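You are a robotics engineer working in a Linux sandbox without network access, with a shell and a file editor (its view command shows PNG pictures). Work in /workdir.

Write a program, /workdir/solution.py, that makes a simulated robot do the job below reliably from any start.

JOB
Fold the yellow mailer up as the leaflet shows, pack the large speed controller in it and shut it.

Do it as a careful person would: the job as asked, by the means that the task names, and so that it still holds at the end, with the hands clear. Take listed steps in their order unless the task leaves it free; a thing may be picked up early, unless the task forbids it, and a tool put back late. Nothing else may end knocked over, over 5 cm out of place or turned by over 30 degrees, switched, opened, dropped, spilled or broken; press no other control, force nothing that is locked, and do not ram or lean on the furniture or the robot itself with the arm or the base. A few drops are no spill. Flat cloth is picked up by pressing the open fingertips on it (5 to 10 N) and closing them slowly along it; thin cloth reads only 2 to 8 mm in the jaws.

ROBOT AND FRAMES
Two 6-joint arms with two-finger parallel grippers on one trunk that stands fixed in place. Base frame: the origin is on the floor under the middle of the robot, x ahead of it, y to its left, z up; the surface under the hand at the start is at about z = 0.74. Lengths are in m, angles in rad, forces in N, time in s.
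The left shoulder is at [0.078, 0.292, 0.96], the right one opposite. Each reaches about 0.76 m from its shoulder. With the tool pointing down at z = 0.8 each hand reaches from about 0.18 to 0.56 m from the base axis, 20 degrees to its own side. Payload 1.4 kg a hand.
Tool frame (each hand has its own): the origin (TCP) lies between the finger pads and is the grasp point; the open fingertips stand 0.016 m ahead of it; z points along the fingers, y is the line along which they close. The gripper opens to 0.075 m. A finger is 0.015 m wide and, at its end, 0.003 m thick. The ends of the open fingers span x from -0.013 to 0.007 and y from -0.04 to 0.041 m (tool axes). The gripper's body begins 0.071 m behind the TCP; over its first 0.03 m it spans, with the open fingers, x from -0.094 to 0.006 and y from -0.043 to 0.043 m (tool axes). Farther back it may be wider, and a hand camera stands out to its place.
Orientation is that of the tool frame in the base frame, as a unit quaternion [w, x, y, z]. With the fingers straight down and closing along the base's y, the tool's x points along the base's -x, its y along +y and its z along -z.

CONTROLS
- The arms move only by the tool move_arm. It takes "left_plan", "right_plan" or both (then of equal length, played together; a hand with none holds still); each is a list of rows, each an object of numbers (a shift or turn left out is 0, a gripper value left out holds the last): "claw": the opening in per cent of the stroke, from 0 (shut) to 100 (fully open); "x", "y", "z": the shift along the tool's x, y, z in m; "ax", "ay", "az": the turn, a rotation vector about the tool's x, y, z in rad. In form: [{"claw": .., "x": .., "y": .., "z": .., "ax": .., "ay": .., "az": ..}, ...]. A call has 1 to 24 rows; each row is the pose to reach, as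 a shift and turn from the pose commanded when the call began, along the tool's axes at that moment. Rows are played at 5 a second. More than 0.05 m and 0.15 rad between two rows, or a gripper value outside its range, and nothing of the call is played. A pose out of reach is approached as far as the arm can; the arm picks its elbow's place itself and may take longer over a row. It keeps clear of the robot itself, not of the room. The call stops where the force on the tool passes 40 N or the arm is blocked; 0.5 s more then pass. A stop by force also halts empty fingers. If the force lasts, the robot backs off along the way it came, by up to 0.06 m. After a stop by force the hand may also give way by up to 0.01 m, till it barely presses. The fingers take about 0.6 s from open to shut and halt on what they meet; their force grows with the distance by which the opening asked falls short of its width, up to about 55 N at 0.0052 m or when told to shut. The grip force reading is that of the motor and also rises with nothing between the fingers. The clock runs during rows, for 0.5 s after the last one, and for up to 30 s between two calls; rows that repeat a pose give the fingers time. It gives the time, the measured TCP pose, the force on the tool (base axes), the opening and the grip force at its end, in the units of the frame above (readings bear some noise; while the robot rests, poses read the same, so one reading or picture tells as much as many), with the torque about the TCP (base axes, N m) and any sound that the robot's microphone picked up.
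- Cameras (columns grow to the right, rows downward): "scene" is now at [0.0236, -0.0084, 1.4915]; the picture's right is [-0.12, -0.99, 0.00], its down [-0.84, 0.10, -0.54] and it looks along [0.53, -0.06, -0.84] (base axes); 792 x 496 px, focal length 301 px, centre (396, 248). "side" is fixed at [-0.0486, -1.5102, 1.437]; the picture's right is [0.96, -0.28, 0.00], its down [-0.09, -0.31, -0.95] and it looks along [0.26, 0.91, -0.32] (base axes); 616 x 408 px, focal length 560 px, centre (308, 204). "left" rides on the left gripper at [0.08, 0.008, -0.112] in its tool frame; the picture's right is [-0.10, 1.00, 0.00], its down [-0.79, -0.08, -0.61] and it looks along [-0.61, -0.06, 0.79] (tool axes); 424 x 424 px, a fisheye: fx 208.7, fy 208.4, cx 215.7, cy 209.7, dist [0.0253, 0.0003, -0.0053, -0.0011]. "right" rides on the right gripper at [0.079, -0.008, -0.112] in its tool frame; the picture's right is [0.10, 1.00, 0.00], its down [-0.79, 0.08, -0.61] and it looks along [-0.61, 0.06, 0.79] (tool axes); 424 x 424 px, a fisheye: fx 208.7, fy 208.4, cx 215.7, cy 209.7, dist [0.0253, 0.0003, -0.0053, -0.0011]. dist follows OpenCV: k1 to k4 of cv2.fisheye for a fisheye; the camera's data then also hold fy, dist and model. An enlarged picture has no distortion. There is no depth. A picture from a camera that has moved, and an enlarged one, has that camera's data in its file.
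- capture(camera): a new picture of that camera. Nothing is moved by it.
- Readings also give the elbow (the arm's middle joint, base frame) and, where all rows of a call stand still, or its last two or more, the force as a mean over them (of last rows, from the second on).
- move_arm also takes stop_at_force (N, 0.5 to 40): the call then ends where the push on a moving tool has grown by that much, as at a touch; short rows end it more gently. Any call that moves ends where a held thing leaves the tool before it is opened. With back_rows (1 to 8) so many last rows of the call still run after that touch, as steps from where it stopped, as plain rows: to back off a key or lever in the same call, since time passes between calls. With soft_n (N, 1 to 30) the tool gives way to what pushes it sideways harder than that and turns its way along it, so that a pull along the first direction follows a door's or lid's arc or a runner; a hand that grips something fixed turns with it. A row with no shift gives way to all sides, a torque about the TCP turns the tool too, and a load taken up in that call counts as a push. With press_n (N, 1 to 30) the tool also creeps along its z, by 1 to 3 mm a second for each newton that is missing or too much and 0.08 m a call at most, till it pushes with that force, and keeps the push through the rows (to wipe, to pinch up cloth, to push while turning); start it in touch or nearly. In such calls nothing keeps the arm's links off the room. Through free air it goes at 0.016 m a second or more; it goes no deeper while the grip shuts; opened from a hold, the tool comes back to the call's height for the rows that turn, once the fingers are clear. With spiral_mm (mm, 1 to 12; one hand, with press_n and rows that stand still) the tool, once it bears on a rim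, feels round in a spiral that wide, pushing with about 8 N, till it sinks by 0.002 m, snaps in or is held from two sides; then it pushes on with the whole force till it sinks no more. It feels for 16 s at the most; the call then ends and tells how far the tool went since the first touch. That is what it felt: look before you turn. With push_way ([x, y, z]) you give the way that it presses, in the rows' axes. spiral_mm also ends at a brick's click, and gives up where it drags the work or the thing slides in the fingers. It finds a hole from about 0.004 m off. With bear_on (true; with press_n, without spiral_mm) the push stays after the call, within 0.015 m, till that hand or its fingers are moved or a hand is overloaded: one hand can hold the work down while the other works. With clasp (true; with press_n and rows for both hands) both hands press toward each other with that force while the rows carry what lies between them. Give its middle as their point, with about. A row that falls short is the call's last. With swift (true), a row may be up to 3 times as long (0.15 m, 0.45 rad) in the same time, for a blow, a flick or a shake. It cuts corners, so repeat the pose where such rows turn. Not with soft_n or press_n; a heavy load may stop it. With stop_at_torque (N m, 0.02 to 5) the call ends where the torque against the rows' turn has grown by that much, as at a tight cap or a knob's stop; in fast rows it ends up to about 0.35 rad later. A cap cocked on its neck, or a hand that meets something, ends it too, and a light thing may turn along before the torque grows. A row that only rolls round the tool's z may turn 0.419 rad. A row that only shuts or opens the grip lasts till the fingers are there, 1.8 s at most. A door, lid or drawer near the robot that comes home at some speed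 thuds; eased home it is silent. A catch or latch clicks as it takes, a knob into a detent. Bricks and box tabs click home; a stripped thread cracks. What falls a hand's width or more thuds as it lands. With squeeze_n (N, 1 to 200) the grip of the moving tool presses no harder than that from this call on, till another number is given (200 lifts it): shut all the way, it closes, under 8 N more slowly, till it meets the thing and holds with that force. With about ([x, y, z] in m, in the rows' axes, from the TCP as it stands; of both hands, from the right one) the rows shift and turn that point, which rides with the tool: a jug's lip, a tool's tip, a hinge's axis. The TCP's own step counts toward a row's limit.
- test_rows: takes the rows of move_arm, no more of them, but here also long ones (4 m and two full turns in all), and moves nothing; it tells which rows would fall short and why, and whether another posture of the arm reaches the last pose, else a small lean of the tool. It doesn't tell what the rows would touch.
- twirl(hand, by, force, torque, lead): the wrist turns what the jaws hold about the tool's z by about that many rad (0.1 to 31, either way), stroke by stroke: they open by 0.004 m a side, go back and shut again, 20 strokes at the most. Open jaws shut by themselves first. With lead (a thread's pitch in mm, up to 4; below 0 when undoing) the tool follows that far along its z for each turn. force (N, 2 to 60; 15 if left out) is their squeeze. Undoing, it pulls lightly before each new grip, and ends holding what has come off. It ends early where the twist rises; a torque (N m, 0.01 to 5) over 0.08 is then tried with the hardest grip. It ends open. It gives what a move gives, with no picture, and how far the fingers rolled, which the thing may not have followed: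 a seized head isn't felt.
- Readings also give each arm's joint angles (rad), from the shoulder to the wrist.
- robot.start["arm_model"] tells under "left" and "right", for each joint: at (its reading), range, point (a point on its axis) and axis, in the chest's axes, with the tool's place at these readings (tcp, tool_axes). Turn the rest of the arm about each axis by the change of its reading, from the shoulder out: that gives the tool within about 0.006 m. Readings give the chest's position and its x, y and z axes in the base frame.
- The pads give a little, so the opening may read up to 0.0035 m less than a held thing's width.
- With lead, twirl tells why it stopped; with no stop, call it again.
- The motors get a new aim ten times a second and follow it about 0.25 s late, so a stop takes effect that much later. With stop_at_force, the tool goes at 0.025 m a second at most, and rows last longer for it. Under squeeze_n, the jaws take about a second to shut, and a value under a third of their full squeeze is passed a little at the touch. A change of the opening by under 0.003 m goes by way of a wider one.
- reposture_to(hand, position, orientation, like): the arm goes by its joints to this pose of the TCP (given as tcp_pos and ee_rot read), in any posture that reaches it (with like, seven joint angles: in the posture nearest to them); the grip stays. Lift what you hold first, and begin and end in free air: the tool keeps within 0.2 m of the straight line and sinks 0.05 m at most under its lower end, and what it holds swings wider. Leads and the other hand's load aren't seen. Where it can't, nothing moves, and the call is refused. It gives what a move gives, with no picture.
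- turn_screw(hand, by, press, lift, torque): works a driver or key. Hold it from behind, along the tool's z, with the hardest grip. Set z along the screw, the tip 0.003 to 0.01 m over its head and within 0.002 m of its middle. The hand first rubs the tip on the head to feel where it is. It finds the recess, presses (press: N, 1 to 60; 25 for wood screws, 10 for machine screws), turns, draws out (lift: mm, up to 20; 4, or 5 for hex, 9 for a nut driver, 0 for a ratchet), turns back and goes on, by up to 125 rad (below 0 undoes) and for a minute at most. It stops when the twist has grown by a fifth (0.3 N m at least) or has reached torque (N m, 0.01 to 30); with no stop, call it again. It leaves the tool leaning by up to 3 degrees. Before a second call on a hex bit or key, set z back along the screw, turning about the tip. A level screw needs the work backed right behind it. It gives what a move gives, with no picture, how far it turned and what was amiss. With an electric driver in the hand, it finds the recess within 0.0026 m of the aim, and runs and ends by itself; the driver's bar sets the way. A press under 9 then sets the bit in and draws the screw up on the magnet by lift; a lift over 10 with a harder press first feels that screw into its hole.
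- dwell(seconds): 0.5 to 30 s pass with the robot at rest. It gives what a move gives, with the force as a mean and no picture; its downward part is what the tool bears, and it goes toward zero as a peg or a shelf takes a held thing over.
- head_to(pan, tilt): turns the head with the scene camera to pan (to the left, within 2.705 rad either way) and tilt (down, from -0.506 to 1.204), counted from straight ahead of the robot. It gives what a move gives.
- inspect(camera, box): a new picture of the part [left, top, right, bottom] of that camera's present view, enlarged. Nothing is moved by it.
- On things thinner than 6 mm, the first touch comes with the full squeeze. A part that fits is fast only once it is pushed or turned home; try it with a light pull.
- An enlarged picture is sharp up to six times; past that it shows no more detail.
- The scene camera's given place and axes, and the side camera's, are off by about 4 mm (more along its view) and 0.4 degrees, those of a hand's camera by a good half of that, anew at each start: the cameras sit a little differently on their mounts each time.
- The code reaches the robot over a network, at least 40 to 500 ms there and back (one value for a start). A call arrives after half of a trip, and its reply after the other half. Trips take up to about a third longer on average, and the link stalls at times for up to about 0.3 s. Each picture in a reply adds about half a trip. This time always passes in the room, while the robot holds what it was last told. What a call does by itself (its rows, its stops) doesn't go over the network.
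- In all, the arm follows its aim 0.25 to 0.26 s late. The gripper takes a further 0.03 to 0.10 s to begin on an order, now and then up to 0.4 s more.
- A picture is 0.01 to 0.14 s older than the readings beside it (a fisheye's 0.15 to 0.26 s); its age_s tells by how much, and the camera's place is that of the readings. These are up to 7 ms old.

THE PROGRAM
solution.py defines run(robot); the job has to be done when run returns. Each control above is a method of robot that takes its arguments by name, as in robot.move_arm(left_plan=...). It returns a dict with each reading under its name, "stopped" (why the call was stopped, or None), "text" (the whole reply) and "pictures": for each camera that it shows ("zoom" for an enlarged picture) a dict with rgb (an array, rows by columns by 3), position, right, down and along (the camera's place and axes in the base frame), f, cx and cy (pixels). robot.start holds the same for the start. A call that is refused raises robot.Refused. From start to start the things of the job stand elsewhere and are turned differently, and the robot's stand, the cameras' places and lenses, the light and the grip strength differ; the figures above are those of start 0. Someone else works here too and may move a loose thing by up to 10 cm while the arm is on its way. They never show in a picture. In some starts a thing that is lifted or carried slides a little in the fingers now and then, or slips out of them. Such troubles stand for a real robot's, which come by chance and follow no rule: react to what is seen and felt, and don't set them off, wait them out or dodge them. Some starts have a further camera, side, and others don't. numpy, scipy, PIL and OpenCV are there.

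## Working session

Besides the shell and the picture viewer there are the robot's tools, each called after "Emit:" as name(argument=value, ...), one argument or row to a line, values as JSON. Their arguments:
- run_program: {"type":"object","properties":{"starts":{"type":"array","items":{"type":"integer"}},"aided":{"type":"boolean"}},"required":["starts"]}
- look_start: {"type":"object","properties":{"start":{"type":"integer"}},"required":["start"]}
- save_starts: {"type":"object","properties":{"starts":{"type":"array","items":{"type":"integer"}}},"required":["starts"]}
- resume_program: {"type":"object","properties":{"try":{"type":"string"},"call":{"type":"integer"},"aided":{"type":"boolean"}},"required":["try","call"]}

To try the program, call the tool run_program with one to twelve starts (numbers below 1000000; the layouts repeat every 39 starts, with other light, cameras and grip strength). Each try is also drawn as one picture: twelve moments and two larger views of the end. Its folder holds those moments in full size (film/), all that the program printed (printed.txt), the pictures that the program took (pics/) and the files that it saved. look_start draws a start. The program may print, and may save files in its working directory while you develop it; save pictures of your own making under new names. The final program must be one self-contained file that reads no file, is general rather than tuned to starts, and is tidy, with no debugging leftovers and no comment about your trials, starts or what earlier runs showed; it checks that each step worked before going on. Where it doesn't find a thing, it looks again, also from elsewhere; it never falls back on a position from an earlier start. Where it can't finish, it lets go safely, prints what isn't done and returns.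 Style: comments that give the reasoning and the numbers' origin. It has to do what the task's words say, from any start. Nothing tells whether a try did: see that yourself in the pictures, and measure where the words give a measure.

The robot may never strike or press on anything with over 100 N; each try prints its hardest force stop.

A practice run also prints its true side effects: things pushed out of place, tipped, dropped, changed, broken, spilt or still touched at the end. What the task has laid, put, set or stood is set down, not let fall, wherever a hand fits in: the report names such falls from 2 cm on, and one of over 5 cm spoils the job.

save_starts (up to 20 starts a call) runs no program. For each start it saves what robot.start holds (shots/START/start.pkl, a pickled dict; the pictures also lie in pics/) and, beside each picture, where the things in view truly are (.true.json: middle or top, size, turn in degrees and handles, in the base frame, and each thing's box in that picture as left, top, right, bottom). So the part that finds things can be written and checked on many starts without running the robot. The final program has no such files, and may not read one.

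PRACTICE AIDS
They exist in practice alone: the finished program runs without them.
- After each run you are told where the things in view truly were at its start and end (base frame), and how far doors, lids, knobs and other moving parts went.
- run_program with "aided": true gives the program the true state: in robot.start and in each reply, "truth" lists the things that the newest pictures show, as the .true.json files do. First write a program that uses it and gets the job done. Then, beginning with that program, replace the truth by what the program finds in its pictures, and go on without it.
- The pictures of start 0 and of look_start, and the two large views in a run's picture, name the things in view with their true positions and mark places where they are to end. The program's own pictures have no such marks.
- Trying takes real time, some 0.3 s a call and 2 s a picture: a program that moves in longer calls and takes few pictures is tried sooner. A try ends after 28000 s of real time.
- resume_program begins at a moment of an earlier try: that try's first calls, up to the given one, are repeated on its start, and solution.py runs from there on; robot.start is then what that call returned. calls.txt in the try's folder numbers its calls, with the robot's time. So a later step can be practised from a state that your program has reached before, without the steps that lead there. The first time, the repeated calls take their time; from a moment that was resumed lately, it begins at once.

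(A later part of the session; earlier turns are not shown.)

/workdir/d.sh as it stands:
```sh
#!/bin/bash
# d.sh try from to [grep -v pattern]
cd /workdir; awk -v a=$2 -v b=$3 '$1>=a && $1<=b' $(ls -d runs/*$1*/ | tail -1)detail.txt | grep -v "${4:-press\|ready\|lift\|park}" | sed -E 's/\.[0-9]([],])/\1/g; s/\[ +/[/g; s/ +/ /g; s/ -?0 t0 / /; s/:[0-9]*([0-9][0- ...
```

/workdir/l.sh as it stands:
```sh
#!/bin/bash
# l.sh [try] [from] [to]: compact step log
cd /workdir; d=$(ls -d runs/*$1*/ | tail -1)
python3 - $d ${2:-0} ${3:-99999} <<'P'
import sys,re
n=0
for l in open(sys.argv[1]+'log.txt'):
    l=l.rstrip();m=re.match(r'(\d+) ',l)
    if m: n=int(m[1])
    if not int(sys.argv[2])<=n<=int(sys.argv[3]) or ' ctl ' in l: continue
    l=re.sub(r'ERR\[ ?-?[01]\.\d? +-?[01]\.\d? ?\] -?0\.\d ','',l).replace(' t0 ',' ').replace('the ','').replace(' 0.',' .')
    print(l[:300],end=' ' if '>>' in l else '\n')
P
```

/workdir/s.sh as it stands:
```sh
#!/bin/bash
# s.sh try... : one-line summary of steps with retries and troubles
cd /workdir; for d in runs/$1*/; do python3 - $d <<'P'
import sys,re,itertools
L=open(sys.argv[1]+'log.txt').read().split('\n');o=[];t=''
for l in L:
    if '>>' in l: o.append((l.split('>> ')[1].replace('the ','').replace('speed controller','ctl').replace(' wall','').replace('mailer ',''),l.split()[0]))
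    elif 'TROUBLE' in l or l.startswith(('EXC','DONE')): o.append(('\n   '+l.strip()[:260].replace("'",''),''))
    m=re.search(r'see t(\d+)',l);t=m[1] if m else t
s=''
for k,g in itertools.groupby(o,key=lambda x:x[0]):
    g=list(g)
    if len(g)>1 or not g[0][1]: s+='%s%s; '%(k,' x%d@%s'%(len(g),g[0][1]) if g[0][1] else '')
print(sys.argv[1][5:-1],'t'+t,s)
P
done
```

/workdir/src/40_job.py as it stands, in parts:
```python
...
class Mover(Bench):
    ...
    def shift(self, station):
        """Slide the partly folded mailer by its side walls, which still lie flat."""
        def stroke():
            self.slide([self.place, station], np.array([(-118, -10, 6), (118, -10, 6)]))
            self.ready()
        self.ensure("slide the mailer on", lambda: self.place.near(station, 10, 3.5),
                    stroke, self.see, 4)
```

Emit:
run_program(
  starts=[0,2,5,8,9,17,23,27,34],
  aided=true,
)

```text
start 0: the program ran to its end; ended at 832 s after 326 calls; force stops 1, the hardest at 40 N; side effects: none; picture: runs/087_start0/film.png
truly, at the start (base frame, m): yellow mailer middle [0.349, 0.117, 0.741], turned -29.0 degrees; large speed controller middle [0.391, -0.152, 0.758], turned 13.0 degrees; yellow mailer inside top [0.351, 0.121, 0.743], turned -29.0 degrees; orange lead middle [0.27, -0.465, 0.743]; orange plug middle [0.267, -0.348, 0.746], turned 0.0 degrees; blue lead middle [0.325, -0.465, 0.743]; blue plug middle [0.322, -0.348, 0.746], turned 0.0 degrees; red lead middle [0.215, -0.465, 0.743]; red plug middle [0.212, -0.351, 0.746], turned 0.0 degrees; yellow mailer left outer wall middle [0.253, 0.171, 0.741], turned to -0.0 degrees (shut 90.0, open 0.0); yellow mailer left back ear middle [0.298, 0.234, 0.741],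 turned to 0.0 degrees (shut 90.0, open 0.0); yellow mailer left wall top middle [0.227, 0.186, 0.741], turned to -0.0 degrees (shut 90.0, open 0.0); yellow mailer left inner wall middle [0.202, 0.2, 0.741], turned to -0.0 degrees (shut 90.0, open 0.0); yellow mailer left front ear middle [0.223, 0.101, 0.741], turned to -0.0 degrees (shut 90.0, open 0.0); yellow mailer back wall middle [0.388, 0.185, 0.741], turned to -0.0 degrees (shut 90.0, open 0.0); orange plug middle [0.267, -0.581, 0.746], turned -180.0 degrees
truly, at the end (base frame, m): yellow mailer middle [0.382, 0.062, 0.741], turned -87.0 degrees; large speed controller middle [0.573, -0.085, 0.758], turned 10.0 degrees; yellow mailer inside top [0.386, 0.062, 0.743], turned -87.0 degrees; yellow mailer right inner wall middle [0.39, -0.107, 0.746], turned to 8.4 degrees (shut 90.0, open 0.0); yellow mailer left inner wall middle [0.373, 0.23, 0.746], turned to 8.9 degrees (shut 90.0, open 0.0); yellow mailer right wall top middle [0.389, -0.078, 0.742], turned to 0.4 degrees (shut 90.0, open 0.0); yellow mailer left wall top middle [0.375, 0.201, 0.742], turned to 0.9 degrees (shut 90.0, open 0.0); yellow mailer right lid wing middle [0.456, -0.026, 0.844], turned to 0.0 degrees (shut 90.0, open 0.0); yellow mailer left front ear middle [0.317, 0.16, 0.766], turned to -12.7 degrees (shut 90.0, open 0.0); yellow mailer left lid wing middle [0.448, 0.156, 0.843], turned to -1.3 degrees (shut 90.0, open 0.0); yellow mailer right outer wall middle [0.387, -0.048, 0.742], turned to 0.0 degrees (shut 90.0, open 0.0); yellow mailer right front ear middle [0.353, -0.021, 0.77], turned to 86.1 degrees (shut 90.0, open 0.0); yellow mailer left outer wall middle [0.376, 0.172, 0.742], turned to 0.0 degrees (shut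 90.0, open 0.0); yellow mailer right back ear middle [0.42, -0.018, 0.77], turned to 87.0 degrees (shut 90.0, open 0.0); yellow mailer left back ear middle [0.412, 0.144, 0.77], turned to 87.3 degrees (shut 90.0, open 0.0); blue plug middle [0.322, -0.348, 0.746], turned 0.0 degrees
truly, parts that move: yellow mailer left outer wall turns from 90 (shut) to 0 (open) degrees: -0 at the start, -0.3 to 1.6 on the way, 0 at the end; yellow mailer left back ear turns from 90 (shut) to 0 (open) degrees: 0 at the start, -23.4 to 152.6 on the way, 87.3 at the end; yellow mailer left wall top turns from 90 (shut) to 0 (open) degrees: -0 at the start, -0 to 10 on the way, 0.9 at the end; yellow mailer left inner wall turns from 90 (shut) to 0 (open) degrees: -0 at the start, -0 to 24.8 on the way, 8.9 at the end; yellow mailer left front ear turns from 90 (shut) to 0 (open) degrees: -0 at the start, -27.9 to 1.4 on the way, -12.7 at the end; yellow mailer back wall turns from 90 (shut) to 0 (open) degrees: -0 at the start, -0 to 146.4 on the way, 79.7 at the end; yellow mailer left lid wing turns from 90 (shut) to 0 (open) degrees: 0 at the start, -2.8 to 0.1 on the way, -1.3 at the end; yellow mailer tuck flap turns from 90 (shut) to 0 (open) degrees: -0 at the start, -0.2 to -0 on the way, -0.1 at the end

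start 2: the program ran to its end; ended at 952 s after 387 calls; force stops 2, the hardest at 40 N; side effects: none; picture: runs/087_start2/film.png
truly, at the start (base frame, m): yellow mailer middle [0.232, 0.086, 0.741], turned -88.0 degrees; large speed controller middle [0.405, -0.169, 0.758], turned 152.0 degrees; yellow mailer inside top [0.236, 0.086, 0.743], turned -88.0 degrees; yellow mailer left back ear middle [0.305, 0.191, 0.741], turned to 0.0 degrees (shut 90.0, open 0.0); yellow mailer left lid wing middle [0.384, 0.183, 0.741], turned to 0.0 degrees (shut 90.0, open 0.0); yellow mailer right inner wall middle [0.238, -0.082, 0.741], turned to 0.0 degrees (shut 90.0, open 0.0); yellow mailer right wall top middle [0.237, -0.054, 0.741], turned to -0.0 degrees (shut 90.0, open 0.0); yellow mailer right back ear middle [0.312, -0.013, 0.741], turned to 0.0 degrees (shut 90.0, open 0.0); yellow mailer left outer wall middle [0.228, 0.196, 0.741], turned to -0.0 degrees (shut 90.0, open 0.0); yellow mailer left wall top middle [0.227, 0.226, 0.741], turned to -0.0 degrees (shut 90.0, open 0.0); yellow mailer right outer wall middle [0.236, -0.024, 0.741], turned to -0.0 degrees (shut 90.0, open 0.0); blue plug middle [0.322, -0.248, 0.746], turned 0.0 degrees; yellow mailer left inner wall middle [0.226, 0.255, 0.741], turned to -0.0 degrees (shut 90.0, open 0.0); orange plug middle [0.267, -0.248, 0.746], turned 0.0 degrees; yellow mailer back wall middle [0.31, 0.089, 0.741], turned to -0.0 degrees (shut 90.0, open 0.0); yellow mailer lid middle [0.386, 0.092, 0.741], turned to -0.0 degrees (shut 90.0, open 0.0)
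truly, at the end (base frame, m): yellow mailer middle [0.394, 0.066, 0.741], turned -86.0 degrees; large speed controller middle [0.559, -0.084, 0.758], turned -170.0 degrees; yellow mailer inside top [0.398, 0.066, 0.743], turned -86.0 degrees; yellow mailer right inner wall middle [0.405, -0.102, 0.746], turned to 7.9 degrees (shut 90.0, open 0.0); yellow mailer left inner wall middle [0.383, 0.234, 0.745], turned to 7.1 degrees (shut 90.0, open 0.0); blue plug middle [0.322, -0.248, 0.746], turned 0.0 degrees; yellow mailer right wall top middle [0.403, -0.074, 0.742], turned to 0.8 degrees (shut 90.0, open 0.0); yellow mailer left wall top middle [0.385, 0.206, 0.742], turned to 0.9 degrees (shut 90.0, open 0.0); orange plug middle [0.267, -0.248, 0.746], turned 0.0 degrees; yellow mailer right outer wall middle [0.401, -0.044, 0.742], turned to 0.1 degrees (shut 90.0, open 0.0); yellow mailer left outer wall middle [0.387, 0.176, 0.741], turned to 0.0 degrees (shut 90.0, open 0.0); yellow mailer left front ear middle [0.356, 0.146, 0.769], turned to 83.9 degrees (shut 90.0, open 0.0); yellow mailer right front ear middle [0.367, -0.017, 0.769], turned to 86.0 degrees (shut 90.0, open 0.0); yellow mailer right back ear middle [0.433, -0.013, 0.77], turned to 86.4 degrees (shut 90.0, open 0.0); yellow mailer left back ear middle [0.453, 0.17, 0.765], turned to -25.8 degrees (shut 90.0, open 0.0); yellow mailer right lid wing middle [0.504, -0.018, 0.819], turned to -0.5 degrees (shut 90.0, open 0.0)
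truly, parts that move: yellow mailer left back ear turns from 90 (shut) to 0 (open) degrees: 0 at the start, -53.5 to 1.4 on the way, -25.8 at the end; yellow mailer left lid wing turns from 90 (shut) to 0 (open) degrees: 0 at the start, -10.3 to 0.2 on the way, -1.5 at the end; yellow mailer right inner wall turns from 90 (shut) to 0 (open) degrees: 0 at the start, -0.2 to 25.7 on the way, 7.9 at the end; yellow mailer right wall top turns from 90 (shut) to 0 (open) degrees: -0 at the start, -3.7 to 8.9 on the way, 0.8 at the end; yellow mailer right back ear turns from 90 (shut) to 0 (open) degrees: 0 at the start, -53.5 to 151.8 on the way, 86.4 at the end; yellow mailer left outer wall turns from 90 (shut) to 0 (open) degrees: -0 at the start, -0.2 to 0.9 on the way, 0 at the end; yellow mailer left wall top turns from 90 (shut) to 0 (open) degrees: -0 at the start, -0 to 10.6 on the way, 0.9 at the end; yellow mailer right outer wall turns from 90 (shut) to 0 (open) degrees: -0 at the start, -0.8 to 0.8 on the way, 0.1 at the end

start 5: the program ran to its end; ended at 824 s after 339 calls; force stops 0; side effects: none; picture: runs/087_start5/film.png
truly, at the start (base frame, m): yellow mailer middle [0.3, 0.037, 0.741], turned -80.0 degrees; large speed controller middle [0.527, -0.154, 0.758], turned 86.0 degrees; yellow mailer inside top [0.304, 0.038, 0.743], turned -80.0 degrees; orange plug middle [0.317, -0.531, 0.746], turned 180.0 degrees; blue plug middle [0.372, -0.531, 0.746], turned 180.0 degrees; red plug middle [0.262, -0.529, 0.746], turned 180.0 degrees; orange lead middle [0.32, -0.415, 0.743]; blue lead middle [0.375, -0.415, 0.743]; red lead middle [0.265, -0.415, 0.743]; yellow mailer left outer wall middle [0.281, 0.146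, 0.741], turned to -0.0 degrees (shut 90.0, open 0.0); yellow mailer left back ear middle [0.358, 0.151, 0.741], turned to 0.0 degrees (shut 90.0, open 0.0); yellow mailer left wall top middle [0.276, 0.175, 0.741], turned to -0.0 degrees (shut 90.0, open 0.0); yellow mailer left inner wall middle [0.271, 0.204, 0.741], turned to -0.0 degrees (shut 90.0, open 0.0); yellow mailer back wall middle [0.377, 0.051, 0.741], turned to -0.0 degrees (shut 90.0, open 0.0); yellow mailer left front ear middle [0.207, 0.125, 0.741], turned to -0.0 degrees (shut 90.0, open 0.0); yellow mailer left lid wing middle [0.437, 0.153, 0.741], turned to 0.0 degrees (shut 90.0, open 0.0)
truly, at the end (base frame, m): yellow mailer middle [0.393, 0.072, 0.741], turned -84.0 degrees; large speed controller middle [0.578, -0.174, 0.758], turned 99.0 degrees; yellow mailer inside top [0.397, 0.072, 0.743], turned -84.0 degrees; yellow mailer right inner wall middle [0.41, -0.096, 0.745], turned to 8.3 degrees (shut 90.0, open 0.0); yellow mailer left inner wall middle [0.376, 0.239, 0.746], turned to 8.5 degrees (shut 90.0, open 0.0); yellow mailer right wall top middle [0.407, -0.068, 0.742], turned to 0.3 degrees (shut 90.0, open 0.0); yellow mailer left wall top middle [0.379, 0.211, 0.742], turned to 1.0 degrees (shut 90.0, open 0.0); yellow mailer left front ear middle [0.323, 0.167, 0.766], turned to -12.6 degrees (shut 90.0, open 0.0); yellow mailer right lid wing middle [0.468, -0.013, 0.844], turned to 1.1 degrees (shut 90.0, open 0.0); yellow mailer left lid wing middle [0.451, 0.169, 0.844], turned to -1.3 degrees (shut 90.0, open 0.0); blue plug middle [0.372, -0.299, 0.746], turned 0.0 degrees; yellow mailer right outer wall middle [0.404, -0.038, 0.742], turned to 0.0 degrees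 (shut 90.0, open 0.0); yellow mailer left outer wall middle [0.382, 0.181, 0.742], turned to 0.0 degrees (shut 90.0, open 0.0); yellow mailer right front ear middle [0.368, -0.013, 0.77], turned to 86.3 degrees (shut 90.0, open 0.0); orange plug middle [0.317, -0.299, 0.746], turned 0.0 degrees; yellow mailer right back ear middle [0.434, -0.006, 0.77], turned to 87.8 degrees (shut 90.0, open 0.0)
truly, parts that move: yellow mailer left outer wall turns from 90 (shut) to 0 (open) degrees: -0 at the start, -0.4 to 0.8 on the way, 0 at the end; yellow mailer left back ear turns from 90 (shut) to 0 (open) degrees: 0 at the start, -25.2 to 151.6 on the way, 86.4 at the end; yellow mailer left wall top turns from 90 (shut) to 0 (open) degrees: -0 at the start, -0 to 11.2 on the way, 1 at the end; yellow mailer left inner wall turns from 90 (shut) to 0 (open) degrees: -0 at the start, -0 to 23.9 on the way, 8.5 at the end; yellow mailer back wall turns from 90 (shut) to 0 (open) degrees: -0 at the start, -0 to 147.1 on the way, 81.3 at the end; yellow mailer left front ear turns from 90 (shut) to 0 (open) degrees: -0 at the start, -28.1 to 1.4 on the way, -12.6 at the end; yellow mailer left lid wing turns from 90 (shut) to 0 (open) degrees: 0 at the start, -3.5 to 0 on the way, -1.3 at the end; yellow mailer lid turns from 90 (shut) to 0 (open) degrees: -0 at the start, -1 to 7.8 on the way, 0.3 at the end

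start 8: the program ran to its end; ended at 1310 s after 530 calls; force stops 2, the hardest at 40 N; side effects: none; picture: runs/087_start8/film.png
truly, at the start (base frame, m): yellow mailer middle [0.416, 0.102, 0.741], turned 126.0 degrees; large speed controller middle [0.479, -0.162, 0.758], turned 62.0 degrees; yellow mailer inside top [0.412, 0.1, 0.743], turned 126.0 degrees; yellow mailer right outer wall middle [0.351, 0.192, 0.741], turned to -0.0 degrees (shut 90.0, open 0.0); yellow mailer right wall top middle [0.334, 0.216, 0.741], turned to -0.0 degrees (shut 90.0, open 0.0); blue lead middle [0.325, -0.465, 0.743]; yellow mailer right inner wall middle [0.317, 0.239, 0.741], turned to -0.0 degrees (shut 90.0, open 0.0); yellow mailer right back ear middle [0.294, 0.141, 0.741], turned to 0.0 degrees (shut 90.0, open 0.0); blue plug middle [0.322, -0.581, 0.746], turned 180.0 degrees; yellow mailer right front ear middle [0.418, 0.23, 0.741], turned to -0.0 degrees (shut 90.0, open 0.0); orange lead middle [0.27, -0.465, 0.743]; orange plug middle [0.267, -0.581, 0.746], turned 180.0 degrees; red lead middle [0.215, -0.465, 0.743]; yellow mailer back wall middle [0.352, 0.057, 0.741], turned to -0.0 degrees (shut 90.0, open 0.0); yellow mailer front wall middle [0.479, 0.147, 0.741], turned to 0.0 degrees (shut 90.0, open 0.0); red plug middle [0.212, -0.579, 0.746], turned 180.0 degrees
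truly, at the end (base frame, m): yellow mailer middle [0.389, 0.066, 0.741], turned -83.0 degrees; large speed controller middle [0.396, 0.064, 0.761], turned 10.0 degrees; yellow mailer inside top [0.393, 0.067, 0.743], turned -83.0 degrees; orange plug middle [0.267, -0.349, 0.746], turned 0.0 degrees; blue plug middle [0.322, -0.349, 0.746], turned 0.0 degrees; red plug middle [0.212, -0.351, 0.746], turned 0.0 degrees; orange lead middle [0.27, -0.465, 0.743]; blue lead middle [0.325, -0.465, 0.743]; red lead middle [0.215, -0.465, 0.743]; yellow mailer left lid wing middle [0.398, 0.138, 0.838], turned to 94.6 degrees (shut 90.0, open 0.0); orange plug middle [0.267, -0.581, 0.746], turned 180.0 degrees; blue plug middle [0.322, -0.581, 0.746], turned 180.0 degrees; yellow mailer left wall top middle [0.379, 0.146, 0.795], turned to 85.9 degrees (shut 90.0, open 0.0); red plug middle [0.212, -0.579, 0.746], turned 180.0 degrees; yellow mailer left front ear middle [0.348, 0.142, 0.768], turned to 89.4 degrees (shut 90.0, open 0.0); yellow mailer left outer wall middle [0.378, 0.149, 0.768], turned to 89.5 degrees (shut 90.0, open 0.0)
truly, parts that move: yellow mailer right outer wall turns from 90 (shut) to 0 (open) degrees: -0 at the start, -0.7 to 90.5 on the way, 89.5 at the end; yellow mailer right wall top turns from 90 (shut) to 0 (open) degrees: -0 at the start, -3.6 to 97.9 on the way, 85.7 at the end; yellow mailer right inner wall turns from 90 (shut) to 0 (open) degrees: -0 at the start, -0 to 97.9 on the way, 93.5 at the end; yellow mailer right back ear turns from 90 (shut) to 0 (open) degrees: 0 at the start, -46.4 to 153.9 on the way, 89.4 at the end; yellow mailer right front ear turns from 90 (shut) to 0 (open) degrees: -0 at the start, -28.1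 to 151.2 on the way, 89.4 at the end; yellow mailer back wall turns from 90 (shut) to 0 (open) degrees: -0 at the start, -0 to 153.2 on the way, 91.5 at the end; yellow mailer front wall turns from 90 (shut) to 0 (open) degrees: 0 at the start, -0.3 to 146.9 on the way, 86.7 at the end; yellow mailer left outer wall turns from 90 (shut) to 0 (open) degrees: -0 at the start, -0.9 to 90.5 on the way, 89.5 at the end

start 9: the program ran to its end; ended at 855 s after 319 calls; force stops 0; side effects: none; picture: runs/087_start9/film.png
truly, at the start (base frame, m): yellow mailer middle [0.369, 0.152, 0.741], turned -103.0 degrees; large speed controller middle [0.403, -0.091, 0.758], turned 120.0 degrees; yellow mailer inside top [0.373, 0.152, 0.743], turned -103.0 degrees; orange plug middle [0.367, -0.481, 0.746], turned 180.0 degrees; yellow mailer left front ear middle [0.318, 0.27, 0.741], turned to -0.0 degrees (shut 90.0, open 0.0); blue plug middle [0.422, -0.481, 0.746], turned 180.0 degrees; red plug middle [0.312, -0.479, 0.746], turned 180.0 degrees; yellow mailer left outer wall middle [0.394, 0.26, 0.741], turned to -0.0 degrees (shut 90.0, open 0.0); yellow mailer left wall top middle [0.401, 0.289, 0.741], turned to -0.0 degrees (shut 90.0, open 0.0); yellow mailer left inner wall middle [0.408, 0.317, 0.741], turned to -0.0 degrees (shut 90.0, open 0.0); orange lead middle [0.37, -0.365, 0.743]; red lead middle [0.315, -0.365, 0.743]; blue lead middle [0.425, -0.365, 0.743]; yellow mailer front wall middle [0.293, 0.17, 0.741], turned to 0.0 degrees (shut 90.0, open 0.0); yellow mailer left back ear middle [0.467, 0.234, 0.741], turned to 0.0 degrees (shut 90.0, open 0.0); yellow mailer back wall middle [0.445, 0.134, 0.741], turned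 to -0.0 degrees (shut 90.0, open 0.0)
truly, at the end (base frame, m): yellow mailer middle [0.393, 0.062, 0.741], turned -90.0 degrees; large speed controller middle [0.579, -0.097, 0.758], turned 100.0 degrees; yellow mailer inside top [0.397, 0.062, 0.743], turned -90.0 degrees; orange plug middle [0.367, -0.249, 0.746], turned 0.0 degrees; yellow mailer right inner wall middle [0.394, -0.106, 0.746], turned to 8.5 degrees (shut 90.0, open 0.0); yellow mailer left inner wall middle [0.392, 0.231, 0.746], turned to 8.8 degrees (shut 90.0, open 0.0); red plug middle [0.312, -0.251, 0.746], turned 0.0 degrees; blue plug middle [0.422, -0.249, 0.746], turned 0.0 degrees; yellow mailer right wall top middle [0.393, -0.077, 0.742], turned to 0.8 degrees (shut 90.0, open 0.0); yellow mailer left wall top middle [0.392, 0.202, 0.742], turned to 1.0 degrees (shut 90.0, open 0.0); yellow mailer left front ear middle [0.358, 0.15, 0.77], turned to 69.3 degrees (shut 90.0, open 0.0); yellow mailer right outer wall middle [0.393, -0.048, 0.742], turned to 0.0 degrees (shut 90.0, open 0.0); yellow mailer left outer wall middle [0.392, 0.172, 0.742], turned to 0.0 degrees (shut 90.0, open 0.0); yellow mailer right front ear middle [0.36, -0.019, 0.77], turned to 86.5 degrees (shut 90.0, open 0.0); yellow mailer right lid wing middle [0.477, -0.028, 0.84], turned to 1.3 degrees (shut 90.0, open 0.0); yellow mailer left lid wing middle [0.477, 0.154, 0.84], turned to -1.0 degrees (shut 90.0, open 0.0)
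truly, parts that move: yellow mailer left front ear turns from 90 (shut) to 0 (open) degrees: -0 at the start, -30 to 151.4 on the way, 69.3 at the end; yellow mailer left outer wall turns from 90 (shut) to 0 (open) degrees: -0 at the start, -0.2 to 1.1 on the way, 0 at the end; yellow mailer left wall top turns from 90 (shut) to 0 (open) degrees: -0 at the start, -0 to 11.2 on the way, 1 at the end; yellow mailer left inner wall turns from 90 (shut) to 0 (open) degrees: -0 at the start, -0 to 24.7 on the way, 8.8 at the end; yellow mailer front wall turns from 90 (shut) to 0 (open) degrees: 0 at the start, 0 to 147.3 on the way, 80.8 at the end; yellow mailer left back ear turns from 90 (shut) to 0 (open) degrees: 0 at the start, -25.8 to 138 on the way, 74.6 at the end; yellow mailer back wall turns from 90 (shut) to 0 (open) degrees: -0 at the start, -0 to 147.3 on the way, 71.5 at the end; yellow mailer lid turns from 90 (shut) to 0 (open) degrees: -0 at the start, -0.9 to 7.8 on the way, 0.2 at the end

start 17: the program ran to its end; ended at 1065 s after 422 calls; force stops 0; side effects: none; picture: runs/087_start17/film.png
truly, at the start (base frame, m): yellow mailer middle [0.384, 0.1, 0.741], turned -49.0 degrees; large speed controller middle [0.225, -0.045, 0.758], turned -85.0 degrees; yellow mailer inside top [0.387, 0.103, 0.743], turned -49.0 degrees; yellow mailer left back ear middle [0.374, 0.228, 0.741], turned to 0.0 degrees (shut 90.0, open 0.0); yellow mailer left lid wing middle [0.441, 0.271, 0.741], turned to 0.0 degrees (shut 90.0, open 0.0); yellow mailer left wall top middle [0.292, 0.206, 0.741], turned to -0.0 degrees (shut 90.0, open 0.0); yellow mailer left inner wall middle [0.273, 0.228, 0.741], turned to -0.0 degrees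 (shut 90.0, open 0.0); yellow mailer left outer wall middle [0.311, 0.183, 0.741], turned to -0.0 degrees (shut 90.0, open 0.0); yellow mailer front wall middle [0.325, 0.049, 0.741], turned to 0.0 degrees (shut 90.0, open 0.0); yellow mailer right front ear middle [0.393, -0.027, 0.741], turned to -0.0 degrees (shut 90.0, open 0.0); yellow mailer back wall middle [0.443, 0.152, 0.741], turned to -0.0 degrees (shut 90.0, open 0.0); yellow mailer lid middle [0.5, 0.202, 0.741], turned to -0.0 degrees (shut 90.0, open 0.0); yellow mailer left front ear middle [0.259, 0.127, 0.741], turned to -0.0 degrees (shut 90.0, open 0.0); yellow mailer right outer wall middle [0.456, 0.017, 0.741], turned to -0.0 degrees (shut 90.0, open 0.0); yellow mailer tuck flap middle [0.555, 0.249, 0.741], turned to -0.0 degrees (shut 90.0, open 0.0); yellow mailer right wall top middle [0.475, -0.005, 0.741], turned to -0.0 degrees (shut 90.0, open 0.0)
truly, at the end (base frame, m): yellow mailer middle [0.401, 0.072, 0.741], turned -90.0 degrees; large speed controller middle [0.576, -0.215, 0.758], turned 10.0 degrees; yellow mailer inside top [0.405, 0.072, 0.743], turned -90.0 degrees; yellow mailer left wall top middle [0.4, 0.189, 0.787], turned to 31.6 degrees (shut 90.0, open 0.0); yellow mailer left inner wall middle [0.4, 0.165, 0.799], turned to 75.1 degrees (shut 90.0, open 0.0); yellow mailer left lid wing middle [0.459, 0.164, 0.845], turned to -1.1 degrees (shut 90.0, open 0.0); yellow mailer left outer wall middle [0.4, 0.172, 0.763], turned to 52.1 degrees (shut 90.0, open 0.0); yellow mailer right lid wing middle [0.459, -0.018, 0.845], turned to 1.2 degrees (shut 90.0, open 0.0); yellow mailer right wall top middle [0.402, -0.008, 0.795], turned to 85.8 degrees (shut 90.0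, open 0.0); yellow mailer left front ear middle [0.37, 0.154, 0.768], turned to 85.8 degrees (shut 90.0, open 0.0); yellow mailer right front ear middle [0.371, -0.008, 0.768], turned to 89.4 degrees (shut 90.0, open 0.0); yellow mailer right outer wall middle [0.402, -0.011, 0.768], turned to 89.4 degrees (shut 90.0, open 0.0); yellow mailer right inner wall middle [0.402, -0.004, 0.769], turned to 93.4 degrees (shut 90.0, open 0.0); yellow mailer left back ear middle [0.431, 0.154, 0.768], turned to 86.6 degrees (shut 90.0, open 0.0); yellow mailer right back ear middle [0.432, -0.007, 0.768], turned to 89.4 degrees (shut 90.0, open 0.0); blue plug middle [0.327, -0.348, 0.746], turned 1.0 degrees
truly, parts that move: yellow mailer left back ear turns from 90 (shut) to 0 (open) degrees: 0 at the start, -26.5 to 151.7 on the way, 86.6 at the end; yellow mailer left lid wing turns from 90 (shut) to 0 (open) degrees: 0 at the start, -1.7 to 0.1 on the way, -1.1 at the end; yellow mailer left wall top turns from 90 (shut) to 0 (open) degrees: -0 at the start, -1.7 to 59 on the way, 31.6 at the end; yellow mailer left inner wall turns from 90 (shut) to 0 (open) degrees: -0 at the start, -0 to 130.8 on the way, 75.1 at the end; yellow mailer left outer wall turns from 90 (shut) to 0 (open) degrees: -0 at the start, -0.2 to 90.6 on the way, 52.1 at the end; yellow mailer front wall turns from 90 (shut) to 0 (open) degrees: 0 at the start, 0 to 148.6 on the way, 87.1 at the end; yellow mailer right front ear turns from 90 (shut) to 0 (open) degrees: -0 at the start, -35.3 to 149.7 on the way, 89.4 at the end; yellow mailer back wall turns from 90 (shut) to 0 (open) degrees: -0 at the start, -0 to 147.5 on the way, 86.2 at the end

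start 23: the program ran to its end; ended at 1276 s after 512 calls; force stops 1, the hardest at 40 N; side effects: none; picture: runs/087_start23/film.png
truly, at the start (base frame, m): yellow mailer middle [0.326, 0.329, 0.741], turned -105.0 degrees; large speed controller middle [0.286, -0.036, 0.758], turned -164.0 degrees; yellow mailer inside top [0.33, 0.328, 0.743], turned -105.0 degrees; yellow mailer right inner wall middle [0.281, 0.166, 0.741], turned to -0.0 degrees (shut 90.0, open 0.0); yellow mailer right wall top middle [0.289, 0.194, 0.741], turned to -0.0 degrees (shut 90.0, open 0.0); yellow mailer right outer wall middle [0.297, 0.223, 0.741], turned to -0.0 degrees (shut 90.0, open 0.0); yellow mailer front wall middle [0.251, 0.349, 0.741], turned to 0.0 degrees (shut 90.0, open 0.0); yellow mailer right back ear middle [0.373, 0.21, 0.741], turned to 0.0 degrees (shut 90.0, open 0.0); yellow mailer right front ear middle [0.225, 0.251, 0.741], turned to -0.0 degrees (shut 90.0, open 0.0); yellow mailer left front ear middle [0.279, 0.448, 0.741], turned to -0.0 degrees (shut 90.0, open 0.0); yellow mailer left outer wall middle [0.355, 0.435, 0.741], turned to -0.0 degrees (shut 90.0, open 0.0); yellow mailer back wall middle [0.401, 0.308, 0.741], turned to -0.0 degrees (shut 90.0, open 0.0); yellow mailer left wall top middle [0.363, 0.463, 0.741], turned to -0.0 degrees (shut 90.0, open 0.0); orange plug middle [0.267, -0.199, 0.746], turned 0.0 degrees; yellow mailer right lid wing middle [0.451, 0.2, 0.741], turned to 0.0 degrees (shut 90.0, open 0.0); red plug middle [0.212, -0.201, 0.746], turned 0.0 degrees
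truly, at the end (base frame, m): yellow mailer middle [0.392, 0.065, 0.741], turned -82.0 degrees; large speed controller middle [0.397, 0.063, 0.761], turned 99.0 degrees; yellow mailer inside top [0.396, 0.066, 0.743], turned -82.0 degrees; orange plug middle [0.267, -0.431, 0.746], turned 180.0 degrees; blue plug middle [0.322, -0.431, 0.746], turned 180.0 degrees; orange lead middle [0.27, -0.315, 0.743]; red plug middle [0.212, -0.429, 0.746], turned 180.0 degrees; blue lead middle [0.325, -0.315, 0.743]; red lead middle [0.215, -0.315, 0.743]; orange plug middle [0.267, -0.199, 0.746], turned 0.0 degrees; blue plug middle [0.322, -0.199, 0.746], turned 0.0 degrees; red plug middle [0.212, -0.201, 0.746], turned 0.0 degrees; yellow mailer left lid wing middle [0.421, 0.14, 0.846], turned to 94.9 degrees (shut 90.0, open 0.0); yellow mailer left wall top middle [0.381, 0.145, 0.795], turned to 85.8 degrees (shut 90.0, open 0.0); yellow mailer left front ear middle [0.351, 0.141, 0.768], turned to 89.4 degrees (shut 90.0, open 0.0); yellow mailer left outer wall middle [0.38, 0.148, 0.768], turned to 89.4 degrees (shut 90.0, open 0.0)
truly, parts that move: yellow mailer right inner wall turns from 90 (shut) to 0 (open) degrees: -0 at the start, -0.1 to 93.4 on the way, 92.5 at the end; yellow mailer right wall top turns from 90 (shut) to 0 (open) degrees: -0 at the start, -3.7 to 97.6 on the way, 86.7 at the end; yellow mailer right outer wall turns from 90 (shut) to 0 (open) degrees: -0 at the start, -0.8 to 90.4 on the way, 89.4 at the end; yellow mailer front wall turns from 90 (shut) to 0 (open) degrees: 0 at the start, 0 to 146.7 on the way, 86.9 at the end; yellow mailer right back ear turns from 90 (shut) to 0 (open) degrees: 0 at the start, -25.5 to 146.9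 on the way, 89.4 at the end; yellow mailer right front ear turns from 90 (shut) to 0 (open) degrees: -0 at the start, -27.9 to 154.9 on the way, 89.4 at the end; yellow mailer left front ear turns from 90 (shut) to 0 (open) degrees: -0 at the start, -27.9 to 147.9 on the way, 89.4 at the end; yellow mailer left outer wall turns from 90 (shut) to 0 (open) degrees: -0 at the start, -0.2 to 90.5 on the way, 89.4 at the end

start 27: the program ran to its end; ended at 1145 s after 481 calls; force stops 0; side effects: none; picture: runs/087_start27/film.png
truly, at the start (base frame, m): yellow mailer middle [0.368, 0.196, 0.741], turned -56.0 degrees; large speed controller middle [0.555, 0.081, 0.758], turned 168.0 degrees; yellow mailer inside top [0.371, 0.198, 0.743], turned -56.0 degrees; yellow mailer left outer wall middle [0.307, 0.287, 0.741], turned to -0.0 degrees (shut 90.0, open 0.0); yellow mailer left wall top middle [0.29, 0.312, 0.741], turned to -0.0 degrees (shut 90.0, open 0.0); yellow mailer left front ear middle [0.247, 0.238, 0.741], turned to -0.0 degrees (shut 90.0, open 0.0); yellow mailer right front ear middle [0.36, 0.068, 0.741], turned to -0.0 degrees (shut 90.0, open 0.0); yellow mailer left inner wall middle [0.274, 0.336, 0.741], turned to -0.0 degrees (shut 90.0, open 0.0); yellow mailer left back ear middle [0.375, 0.323, 0.741], turned to 0.0 degrees (shut 90.0, open 0.0); yellow mailer front wall middle [0.303, 0.153, 0.741], turned to 0.0 degrees (shut 90.0, open 0.0); yellow mailer back wall middle [0.433, 0.239, 0.741], turned to -0.0 degrees (shut 90.0, open 0.0); red plug middle [0.312, -0.201, 0.746], turned 0.0 degrees; yellow mailer right wall top middle [0.445, 0.079, 0.741], turned to -0.0 degrees (shut 90.0, open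 0.0); yellow mailer right outer wall middle [0.429, 0.104, 0.741], turned to -0.0 degrees (shut 90.0, open 0.0); yellow mailer left lid wing middle [0.447, 0.357, 0.741], turned to 0.0 degrees (shut 90.0, open 0.0); yellow mailer right inner wall middle [0.461, 0.055, 0.741], turned to -0.0 degrees (shut 90.0, open 0.0)
truly, at the end (base frame, m): yellow mailer middle [0.398, 0.058, 0.741], turned -88.0 degrees; large speed controller middle [0.401, 0.058, 0.761], turned -178.0 degrees; yellow mailer inside top [0.402, 0.058, 0.743], turned -88.0 degrees; red plug middle [0.312, -0.429, 0.746], turned 180.0 degrees; red lead middle [0.315, -0.315, 0.743]; orange plug middle [0.367, -0.431, 0.746], turned 180.0 degrees; orange lead middle [0.37, -0.315, 0.743]; blue plug middle [0.422, -0.431, 0.746], turned 180.0 degrees; blue lead middle [0.425, -0.315, 0.743]; red plug middle [0.312, -0.201, 0.746], turned 0.0 degrees; orange plug middle [0.367, -0.199, 0.746], turned 0.0 degrees; yellow mailer left wall top middle [0.396, 0.138, 0.795], turned to 86.2 degrees (shut 90.0, open 0.0); blue plug middle [0.422, -0.199, 0.746], turned 0.0 degrees; yellow mailer left front ear middle [0.364, 0.137, 0.768], turned to 89.4 degrees (shut 90.0, open 0.0); yellow mailer left outer wall middle [0.395, 0.142, 0.768], turned to 89.5 degrees (shut 90.0, open 0.0); yellow mailer left inner wall middle [0.396, 0.134, 0.769], turned to 93.0 degrees (shut 90.0, open 0.0)
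truly, parts that move: yellow mailer left outer wall turns from 90 (shut) to 0 (open) degrees: -0 at the start, -0.2 to 90.3 on the way, 89.5 at the end; yellow mailer left wall top turns from 90 (shut) to 0 (open) degrees: -0 at the start, -0 to 98.7 on the way, 86.2 at the end; yellow mailer left front ear turns from 90 (shut) to 0 (open) degrees: -0 at the start, -39.2 to 153.1 on the way, 89.4 at the end; yellow mailer right front ear turns from 90 (shut) to 0 (open) degrees: -0 at the start, -39.2 to 149.2 on the way, 89.4 at the end; yellow mailer left inner wall turns from 90 (shut) to 0 (open) degrees: -0 at the start, -0.1 to 98.4 on the way, 93 at the end; yellow mailer left back ear turns from 90 (shut) to 0 (open) degrees: 0 at the start, -26.2 to 151.9 on the way, 89.4 at the end; yellow mailer front wall turns from 90 (shut) to 0 (open) degrees: 0 at the start, 0 to 149.6 on the way, 85.8 at the end; yellow mailer back wall turns from 90 (shut) to 0 (open) degrees: -0 at the start, -0 to 147.4 on the way, 91.4 at the end

start 34: the program ran to its end; ended at 874 s after 384 calls; force stops 0; side effects: none; picture: runs/087_start34/film.png
truly, at the start (base frame, m): yellow mailer middle [0.444, 0.002, 0.741], turned -111.0 degrees; large speed controller middle [0.657, -0.182, 0.758], turned 132.0 degrees; yellow mailer inside top [0.448, 0.001, 0.743], turned -111.0 degrees; yellow mailer left front ear middle [0.408, 0.125, 0.741], turned to -0.0 degrees (shut 90.0, open 0.0); yellow mailer front wall middle [0.372, 0.029, 0.741], turned to 0.0 degrees (shut 90.0, open 0.0); yellow mailer left outer wall middle [0.483, 0.105, 0.741], turned to -0.0 degrees (shut 90.0, open 0.0); yellow mailer right front ear middle [0.337, -0.067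, 0.741], turned to -0.0 degrees (shut 90.0, open 0.0); yellow mailer left wall top middle [0.493, 0.133, 0.741], turned to -0.0 degrees (shut 90.0, open 0.0); yellow mailer right inner wall middle [0.385, -0.156, 0.741], turned to -0.0 degrees (shut 90.0, open 0.0); yellow mailer left inner wall middle [0.504, 0.16, 0.741], turned to -0.0 degrees (shut 90.0, open 0.0); yellow mailer right wall top middle [0.395, -0.129, 0.741], turned to -0.0 degrees (shut 90.0, open 0.0); yellow mailer right outer wall middle [0.406, -0.101, 0.741], turned to -0.0 degrees (shut 90.0, open 0.0); yellow mailer left back ear middle [0.552, 0.071, 0.741], turned to 0.0 degrees (shut 90.0, open 0.0); yellow mailer back wall middle [0.518, -0.025, 0.741], turned to -0.0 degrees (shut 90.0, open 0.0); red plug middle [0.362, -0.351, 0.746], turned 0.0 degrees; yellow mailer right back ear middle [0.48, -0.12, 0.741], turned to 0.0 degrees (shut 90.0, open 0.0)
truly, at the end (base frame, m): yellow mailer middle [0.405, 0.056, 0.741], turned -87.0 degrees; large speed controller middle [0.588, -0.229, 0.758], turned 99.0 degrees; yellow mailer inside top [0.409, 0.056, 0.743], turned -87.0 degrees; yellow mailer left inner wall middle [0.396, 0.224, 0.745], turned to 6.7 degrees (shut 90.0, open 0.0); yellow mailer right wall top middle [0.411, -0.061, 0.787], turned to 29.8 degrees (shut 90.0, open 0.0); yellow mailer right inner wall middle [0.41, -0.037, 0.8], turned to 76.5 degrees (shut 90.0, open 0.0); yellow mailer left wall top middle [0.398, 0.195, 0.742], turned to 0.4 degrees (shut 90.0, open 0.0); yellow mailer right lid wing middle [0.472, -0.032, 0.845], turned to 1.4 degrees (shut 90.0, open 0.0); yellow mailer left lid wing middle [0.463, 0.15, 0.845], turned to 0.0 degrees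 (shut 90.0, open 0.0); yellow mailer right outer wall middle [0.41, -0.044, 0.763], turned to 52.0 degrees (shut 90.0, open 0.0); yellow mailer right front ear middle [0.379, -0.028, 0.768], turned to 85.2 degrees (shut 90.0, open 0.0); yellow mailer left outer wall middle [0.399, 0.165, 0.742], turned to 0.4 degrees (shut 90.0, open 0.0); yellow mailer left front ear middle [0.37, 0.135, 0.768], turned to 86.1 degrees (shut 90.0, open 0.0); yellow mailer right back ear middle [0.441, -0.024, 0.769], turned to 85.5 degrees (shut 90.0, open 0.0); yellow mailer left back ear middle [0.433, 0.14, 0.769], turned to 83.8 degrees (shut 90.0, open 0.0); red plug middle [0.362, -0.351, 0.746], turned 0.0 degrees
truly, parts that move: yellow mailer left front ear turns from 90 (shut) to 0 (open) degrees: -0 at the start, -29.6 to 153.2 on the way, 86.1 at the end; yellow mailer front wall turns from 90 (shut) to 0 (open) degrees: 0 at the start, 0 to 147.3 on the way, 86.6 at the end; yellow mailer left outer wall turns from 90 (shut) to 0 (open) degrees: -0 at the start, -0.2 to 1 on the way, 0.4 at the end; yellow mailer right front ear turns from 90 (shut) to 0 (open) degrees: -0 at the start, -29.6 to 150.9 on the way, 85.2 at the end; yellow mailer left wall top turns from 90 (shut) to 0 (open) degrees: -0 at the start, -0 to 10.9 on the way, 0.4 at the end; yellow mailer right inner wall turns from 90 (shut) to 0 (open) degrees: -0 at the start, -0 to 132.9 on the way, 76.5 at the end; yellow mailer left inner wall turns from 90 (shut) to 0 (open) degrees: -0 at the start, -0 to 25.4 on the way, 6.7 at the end; yellow mailer right wall top turns from 90 (shut) to 0 (open) degrees: -0 at the start, -3.2 to 59.5 on the way, 29.8 at the end
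```

```bash
cd /workdir; ./s.sh 087
```

```text
087_start0 t832 pry up front x4@157; 
   TROUBLE [stroke, slide, move, follow, follow] Failed(stopped in row 4 (left hand): the force on the tool passed its; slide on x2@259; 
   TROUBLE [step, poke_ear, move] Failed(the left hand cannot reach [0.31, 0.205, 0.755]); 
   TROUBLE [step, poke_ear, move] Failed(the left hand cannot reach [0.31, 0.204, 0.755]); 
   TROUBLE [step, poke_ear, move] Failed(the left hand cannot reach [0.309, 0.203, 0.755]); 
   EXC [(experiment, 2063), (do_job, 1888), (fold_ears, 1997), (fold_ears, 1573), (ensure, 2027), (ensure, 1121)] Failed(could not turn in the left ears: the left hand cannot reach [0.309, 0.203, 0.755]); 
087_start17 t1064 
   TROUBLE [set_aside, set_controller_down, move, follow, follow, play, g, call] Refused(row 2 steps farther than a row can; nothing moved); pry up front x4@174; lock left x3@352; 
   EXC [(experiment, 2063), (do_job, 1888), (fold_side, 1995), (fold_side, 1677), (ensure, 2027), (ensure, 1121)] Failed(could not lock the left wall: it did not stay so); 
087_start2 t951 pry up front x2@145; 
   TROUBLE [pry, pry, move, follow, follow] Failed(stopped in row 4 (left hand): the force on the tool passed its; 
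   TROUBLE [pry, pry, move, follow, follow] Failed(stopped in row 9 (left hand): the force on the tool passed its; pry up front x4@184; fold back x2@255; slide on x2@292; turn in right ears x2@312; turn in left ears x3@340; 
   EXC [(experiment, 2063), (do_job, 1888), (fold_ears, 1997), (fold_ears, 1573), (ensure, 2027), (ensure, 1121)] Failed(could not turn in the left ears: it did not stay so); 
087_start23 t1271 loosen back x3@98; pry up front x2@181; 
   TROUBLE [pry, pry, move, follow, follow] Failed(stopped in row 6 (left hand): the force on the tool passed its; pry up front x3@206; slide on x2@288; turn in right ears x2@311; 
   TROUBLE [step, tuck, move] Failed(the right hand cannot reach [0.479, 0.093, 0.958]); 
   DONE; 
087_start27 t1141 pry up front x4@144; 
   DONE; 
087_start34 t874 pry up front x4@156; lock right x3@290; 
   EXC [(experiment, 2063), (do_job, 1888), (fold_side, 1995), (fold_side, 1677), (ensure, 2027), (ensure, 1121)] Failed(could not lock the right wall: it did not stay so); 
087_start5 t819 pry up front x6@149; slide on x2@260; 
   TROUBLE [step, poke_ear, move] Failed(the left hand cannot reach [0.307, 0.203, 0.755]); 
   TROUBLE [step, poke_ear, move] Failed(the left hand cannot reach [0.308, 0.203, 0.755]); 
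   TROUBLE [step, poke_ear, move] Failed(the left hand cannot reach [0.308, 0.203, 0.755]); 
   EXC [(experiment, 2063), (do_job, 1888), (fold_ears, 1997), (fold_ears, 1573), (ensure, 2027), (ensure, 1121)] Failed(could not turn in the left ears: the left hand cannot reach [0.308, 0.203, 0.755]); 
087_start8 t1305 
   TROUBLE [stroke, slide, move, follow, follow] Failed(stopped in row 3 (left hand): the force on the tool passed its; 
   TROUBLE [stroke, slide, move, follow, follow] Failed(stopped in row 10 (left hand): the force on the tool passed it; slide into reach x2@79; pry up front x4@195; slide on x3@289; 
   TROUBLE [step] Failed(the finger slipped on the flap); 
   DONE; 
087_start9 t850 pry up front x4@145; slide on x2@232; turn in left ears x3@278; 
   EXC [(experiment, 2063), (do_job, 1888), (fold_ears, 1997), (fold_ears, 1573), (ensure, 2027), (ensure, 1121)] Failed(could not turn in the left ears: it did not stay so); 
```

```bash
cd /workdir && for s in 0 2 5 23; do echo "== $s"; ./l.sh 087_start$s | grep -i "pry up\|lift back\|fold front\|slide mailer on\|fold back\|^[0-9]* see" | sed -E 's/ see t[0-9]+//; s/>> //; s/pry up front wall/pry/; s/mailer on//' | cut -c1-110 | awk '$1>100 && $1<312' | tr '\n' '|'; echo; done; ./d.sh 087_start5 149 200 'press\|park\|lift' | cut -c1-130
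```

```text
== 0
134 lift back wall 148 .317 .059 -91.4 B=40 t0|148 slide  157 .350 .066 -90.4 B=36 t0|157 pry 168 .349 .065 -90.3 F=14 t0|168 pry 180 .348 .065 -90.3 F=23 lI=12 t0|180 pry 191 .354 .064 -90.8 F=28 t0|191 pry 203 .356 .064 -91.4 F=58 t0|203 fold front wall 220 .356 .064 -91.7 F=86 lI=9 lfe=-12 rfe=-13 t0|220 slide  229 .319 .063 -89.7  t0|229 fold back wall 245 .319 .063 -90.0 B=87 lbe=-10 rI=6 rbe=-10 t0|245 slide    !! 252 ['stopped in row 4 (left hand): force on tool passed its limit at 40 N (readings']|259 .319 .062 -90.1 B=78 t0|259 slide  269 .385 .066 -87.4 rI=9 t0|269 slide  277 .395 .065 -87.1  t0|308 .394 .063 -87.3 lbe=88 t0|
== 2
122 lift back wall 135 .354 .089 -89.4 B=37 t0|135 slide  144 .376 .092 -90.3  t0|144 pry 156 .373 .091 -90.1 F=16 B=34 t0|156 pry 168 .379 .088 -90.8 F=19 t0|168 pry 180 .378 .088 -90.7 F=28 t0|180 pry 194 .380 .087 -91.0 F=61 ERR[0.6 .4] 1.0 t0|194 fold front wall 211 .380 .087 -91.3 F=89 lfe=-16 rfe=-17 t0|211 slide  220 .350 .090 -92.0  ERR[ .3 -0.4] 1.0 t0|220 fold back wall 238 .350 .089 -92.1 B=87 lbe=-12 rI=6 rbe=-12 t0|238 slide  247 .391 .065 -89.4 B=81 t0|
== 5
125 lift back wall 140 .332 .059 -90.0 B=40 t0|140 slide  149 .353 .067 -90.4 B=35 t0|149 pry 160 .354 .065 -90.6 F=16 lI=12 t0|160 pry 171 .360 .064 -91.0 F=18 t0|171 pry 183 .366 .062 -91.2  t0|183 pry 194 .366 .062 -91.2 F=29 t0|194 pry 205 .369 .061 -91.6 F=35 t0|205 pry 217 .368 .061 -91.8 F=60 lI=9 t0|217 fold front wall 234 .369 .061 -92.3 F=85 lI=5 lfe=-13 rfe=-13 lI:5/8|234 slide  243 .332 .064 -90.0 B=33 t0|243 fold back wall 260 .332 .064 -90.3 B=88 lbe=-11 rI=4 rbe=-11 rI:4/8|260 slide  272 .379 .064 -83.3 B=70 rI=7 t0|272 slide  282 .397 .066 -84.7 lI=8 t0|
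== 23
158 lift back wall 172 .273 .081 -88.7 B=41 t0|172 slide  181 .342 .086 -89.1 B=35 lbe:0/14|181 pry 192 .341 .085 -88.8 F=14 t0|192 pry   !! 198 ['stopped in row 6 (left hand): force on tool passed its limit at 40 N (readings']|206 .347 .084 -89.8  t0|206 pry 220 .351 .083 -90.1 F=17 t0|220 pry 232 .350 .083 -90.2 F=24 t0|232 pry 246 .352 .082 -90.9 F=57 t0|246 fold front wall 263 .355 .083 -92.5 F=86 lfe=-13 rfe=-13 lbe:0/14|263 slide  270 .293 .083 -90.4  t0|270 fold back wall 288 .293 .083 -90.6 B=88 lI=3 lbe=-7 rI=4 rbe=-11 t0|288 slide  300 .369 .067 -86.2 B=68 rI=8 t0|300 slide  310 .396 .067 -85.6  t0|
153 pry397 lag[0 -4 -1] L[-55,-72,1]f[0,-4,20]w65 g15 m[-5,-7,1] 
155 pry399 lag[0 -2 -7] L[-55,-65,14]f[-1,-6,19]w44 m[-4,-3,2] F=14
156 pry400 lag[0 -11 0] L[-54,-77,23]f[2,1,13]w74 m[-4,-4,1] 
158 pry404 lag[-1 -1 0] L[-55,-72,54]f[1,3,-1]w75 m[-3,-3,1] 
164 pry397 lag[1 -4 -1] L[-53,-72,1]f[2,-4,20]w64 g12 m[-5,-6,1] 1 t0 B=36
166 pry399 lag[1 -6 -4] L[-53,-67,16]f[-1,-6,20]w49 g10 m[-4,1,1] F=42
167 pry400 lag[2 -11 0] L[-53,-77,22]f[0,0,12]w74 m[-4,1,2] F=16
169 pry404 lag[1 1 0] L[-54,-69,71]f[2,3,-1]w75 m[-4,2,1] 
176 pry397 lag[1 -4 -1] L[-54,-71,1]f[0,-5,22]w63 g13 m[-5,-5,1] 
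178 pry399 lag[1 -7 -4] L[-54,-66,16]f[-1,-6,20]w49 g11 m[-4,1,1] F=45 lT=0.6
179 pry400 lag[1 -12 0] L[-54,-77,23]f[0,2,13]w74 m[-4,1,2] F=18
181 pry404 lag[1 2 0] L[-53,-68,74]f[2,4,0]w75 m[-4,2,1] 
187 pry397 lag[0 -4 -1] L[-54,-71,1]f[1,-4,20]w65 g12 m[-5,-7,1] 
189 pry399 lag[0 -8 -3] L[-55,-66,16]f[-1,-5,21]w51 g7 m[-4,-5,1] F=58
190 pry400 lag[0 -10 0] L[-55,-75,23]f[0,2,13]w74 m[-4,-5,1] F=26
192 pry404 lag[-1 1 0] L[-55,-69,77]f[2,4,-1]w75 m[-4,-4,1] 
198 pry397 lag[1 -4 -1] L[-54,-67,1]f[2,-3,21]w64 g7 m[-5,-6,1] 
200 pry399 lag[1 -8 -3] L[-54,-62,15]f[-1,-7,21]w45 g7 m[-5,-2,1] F=68
```

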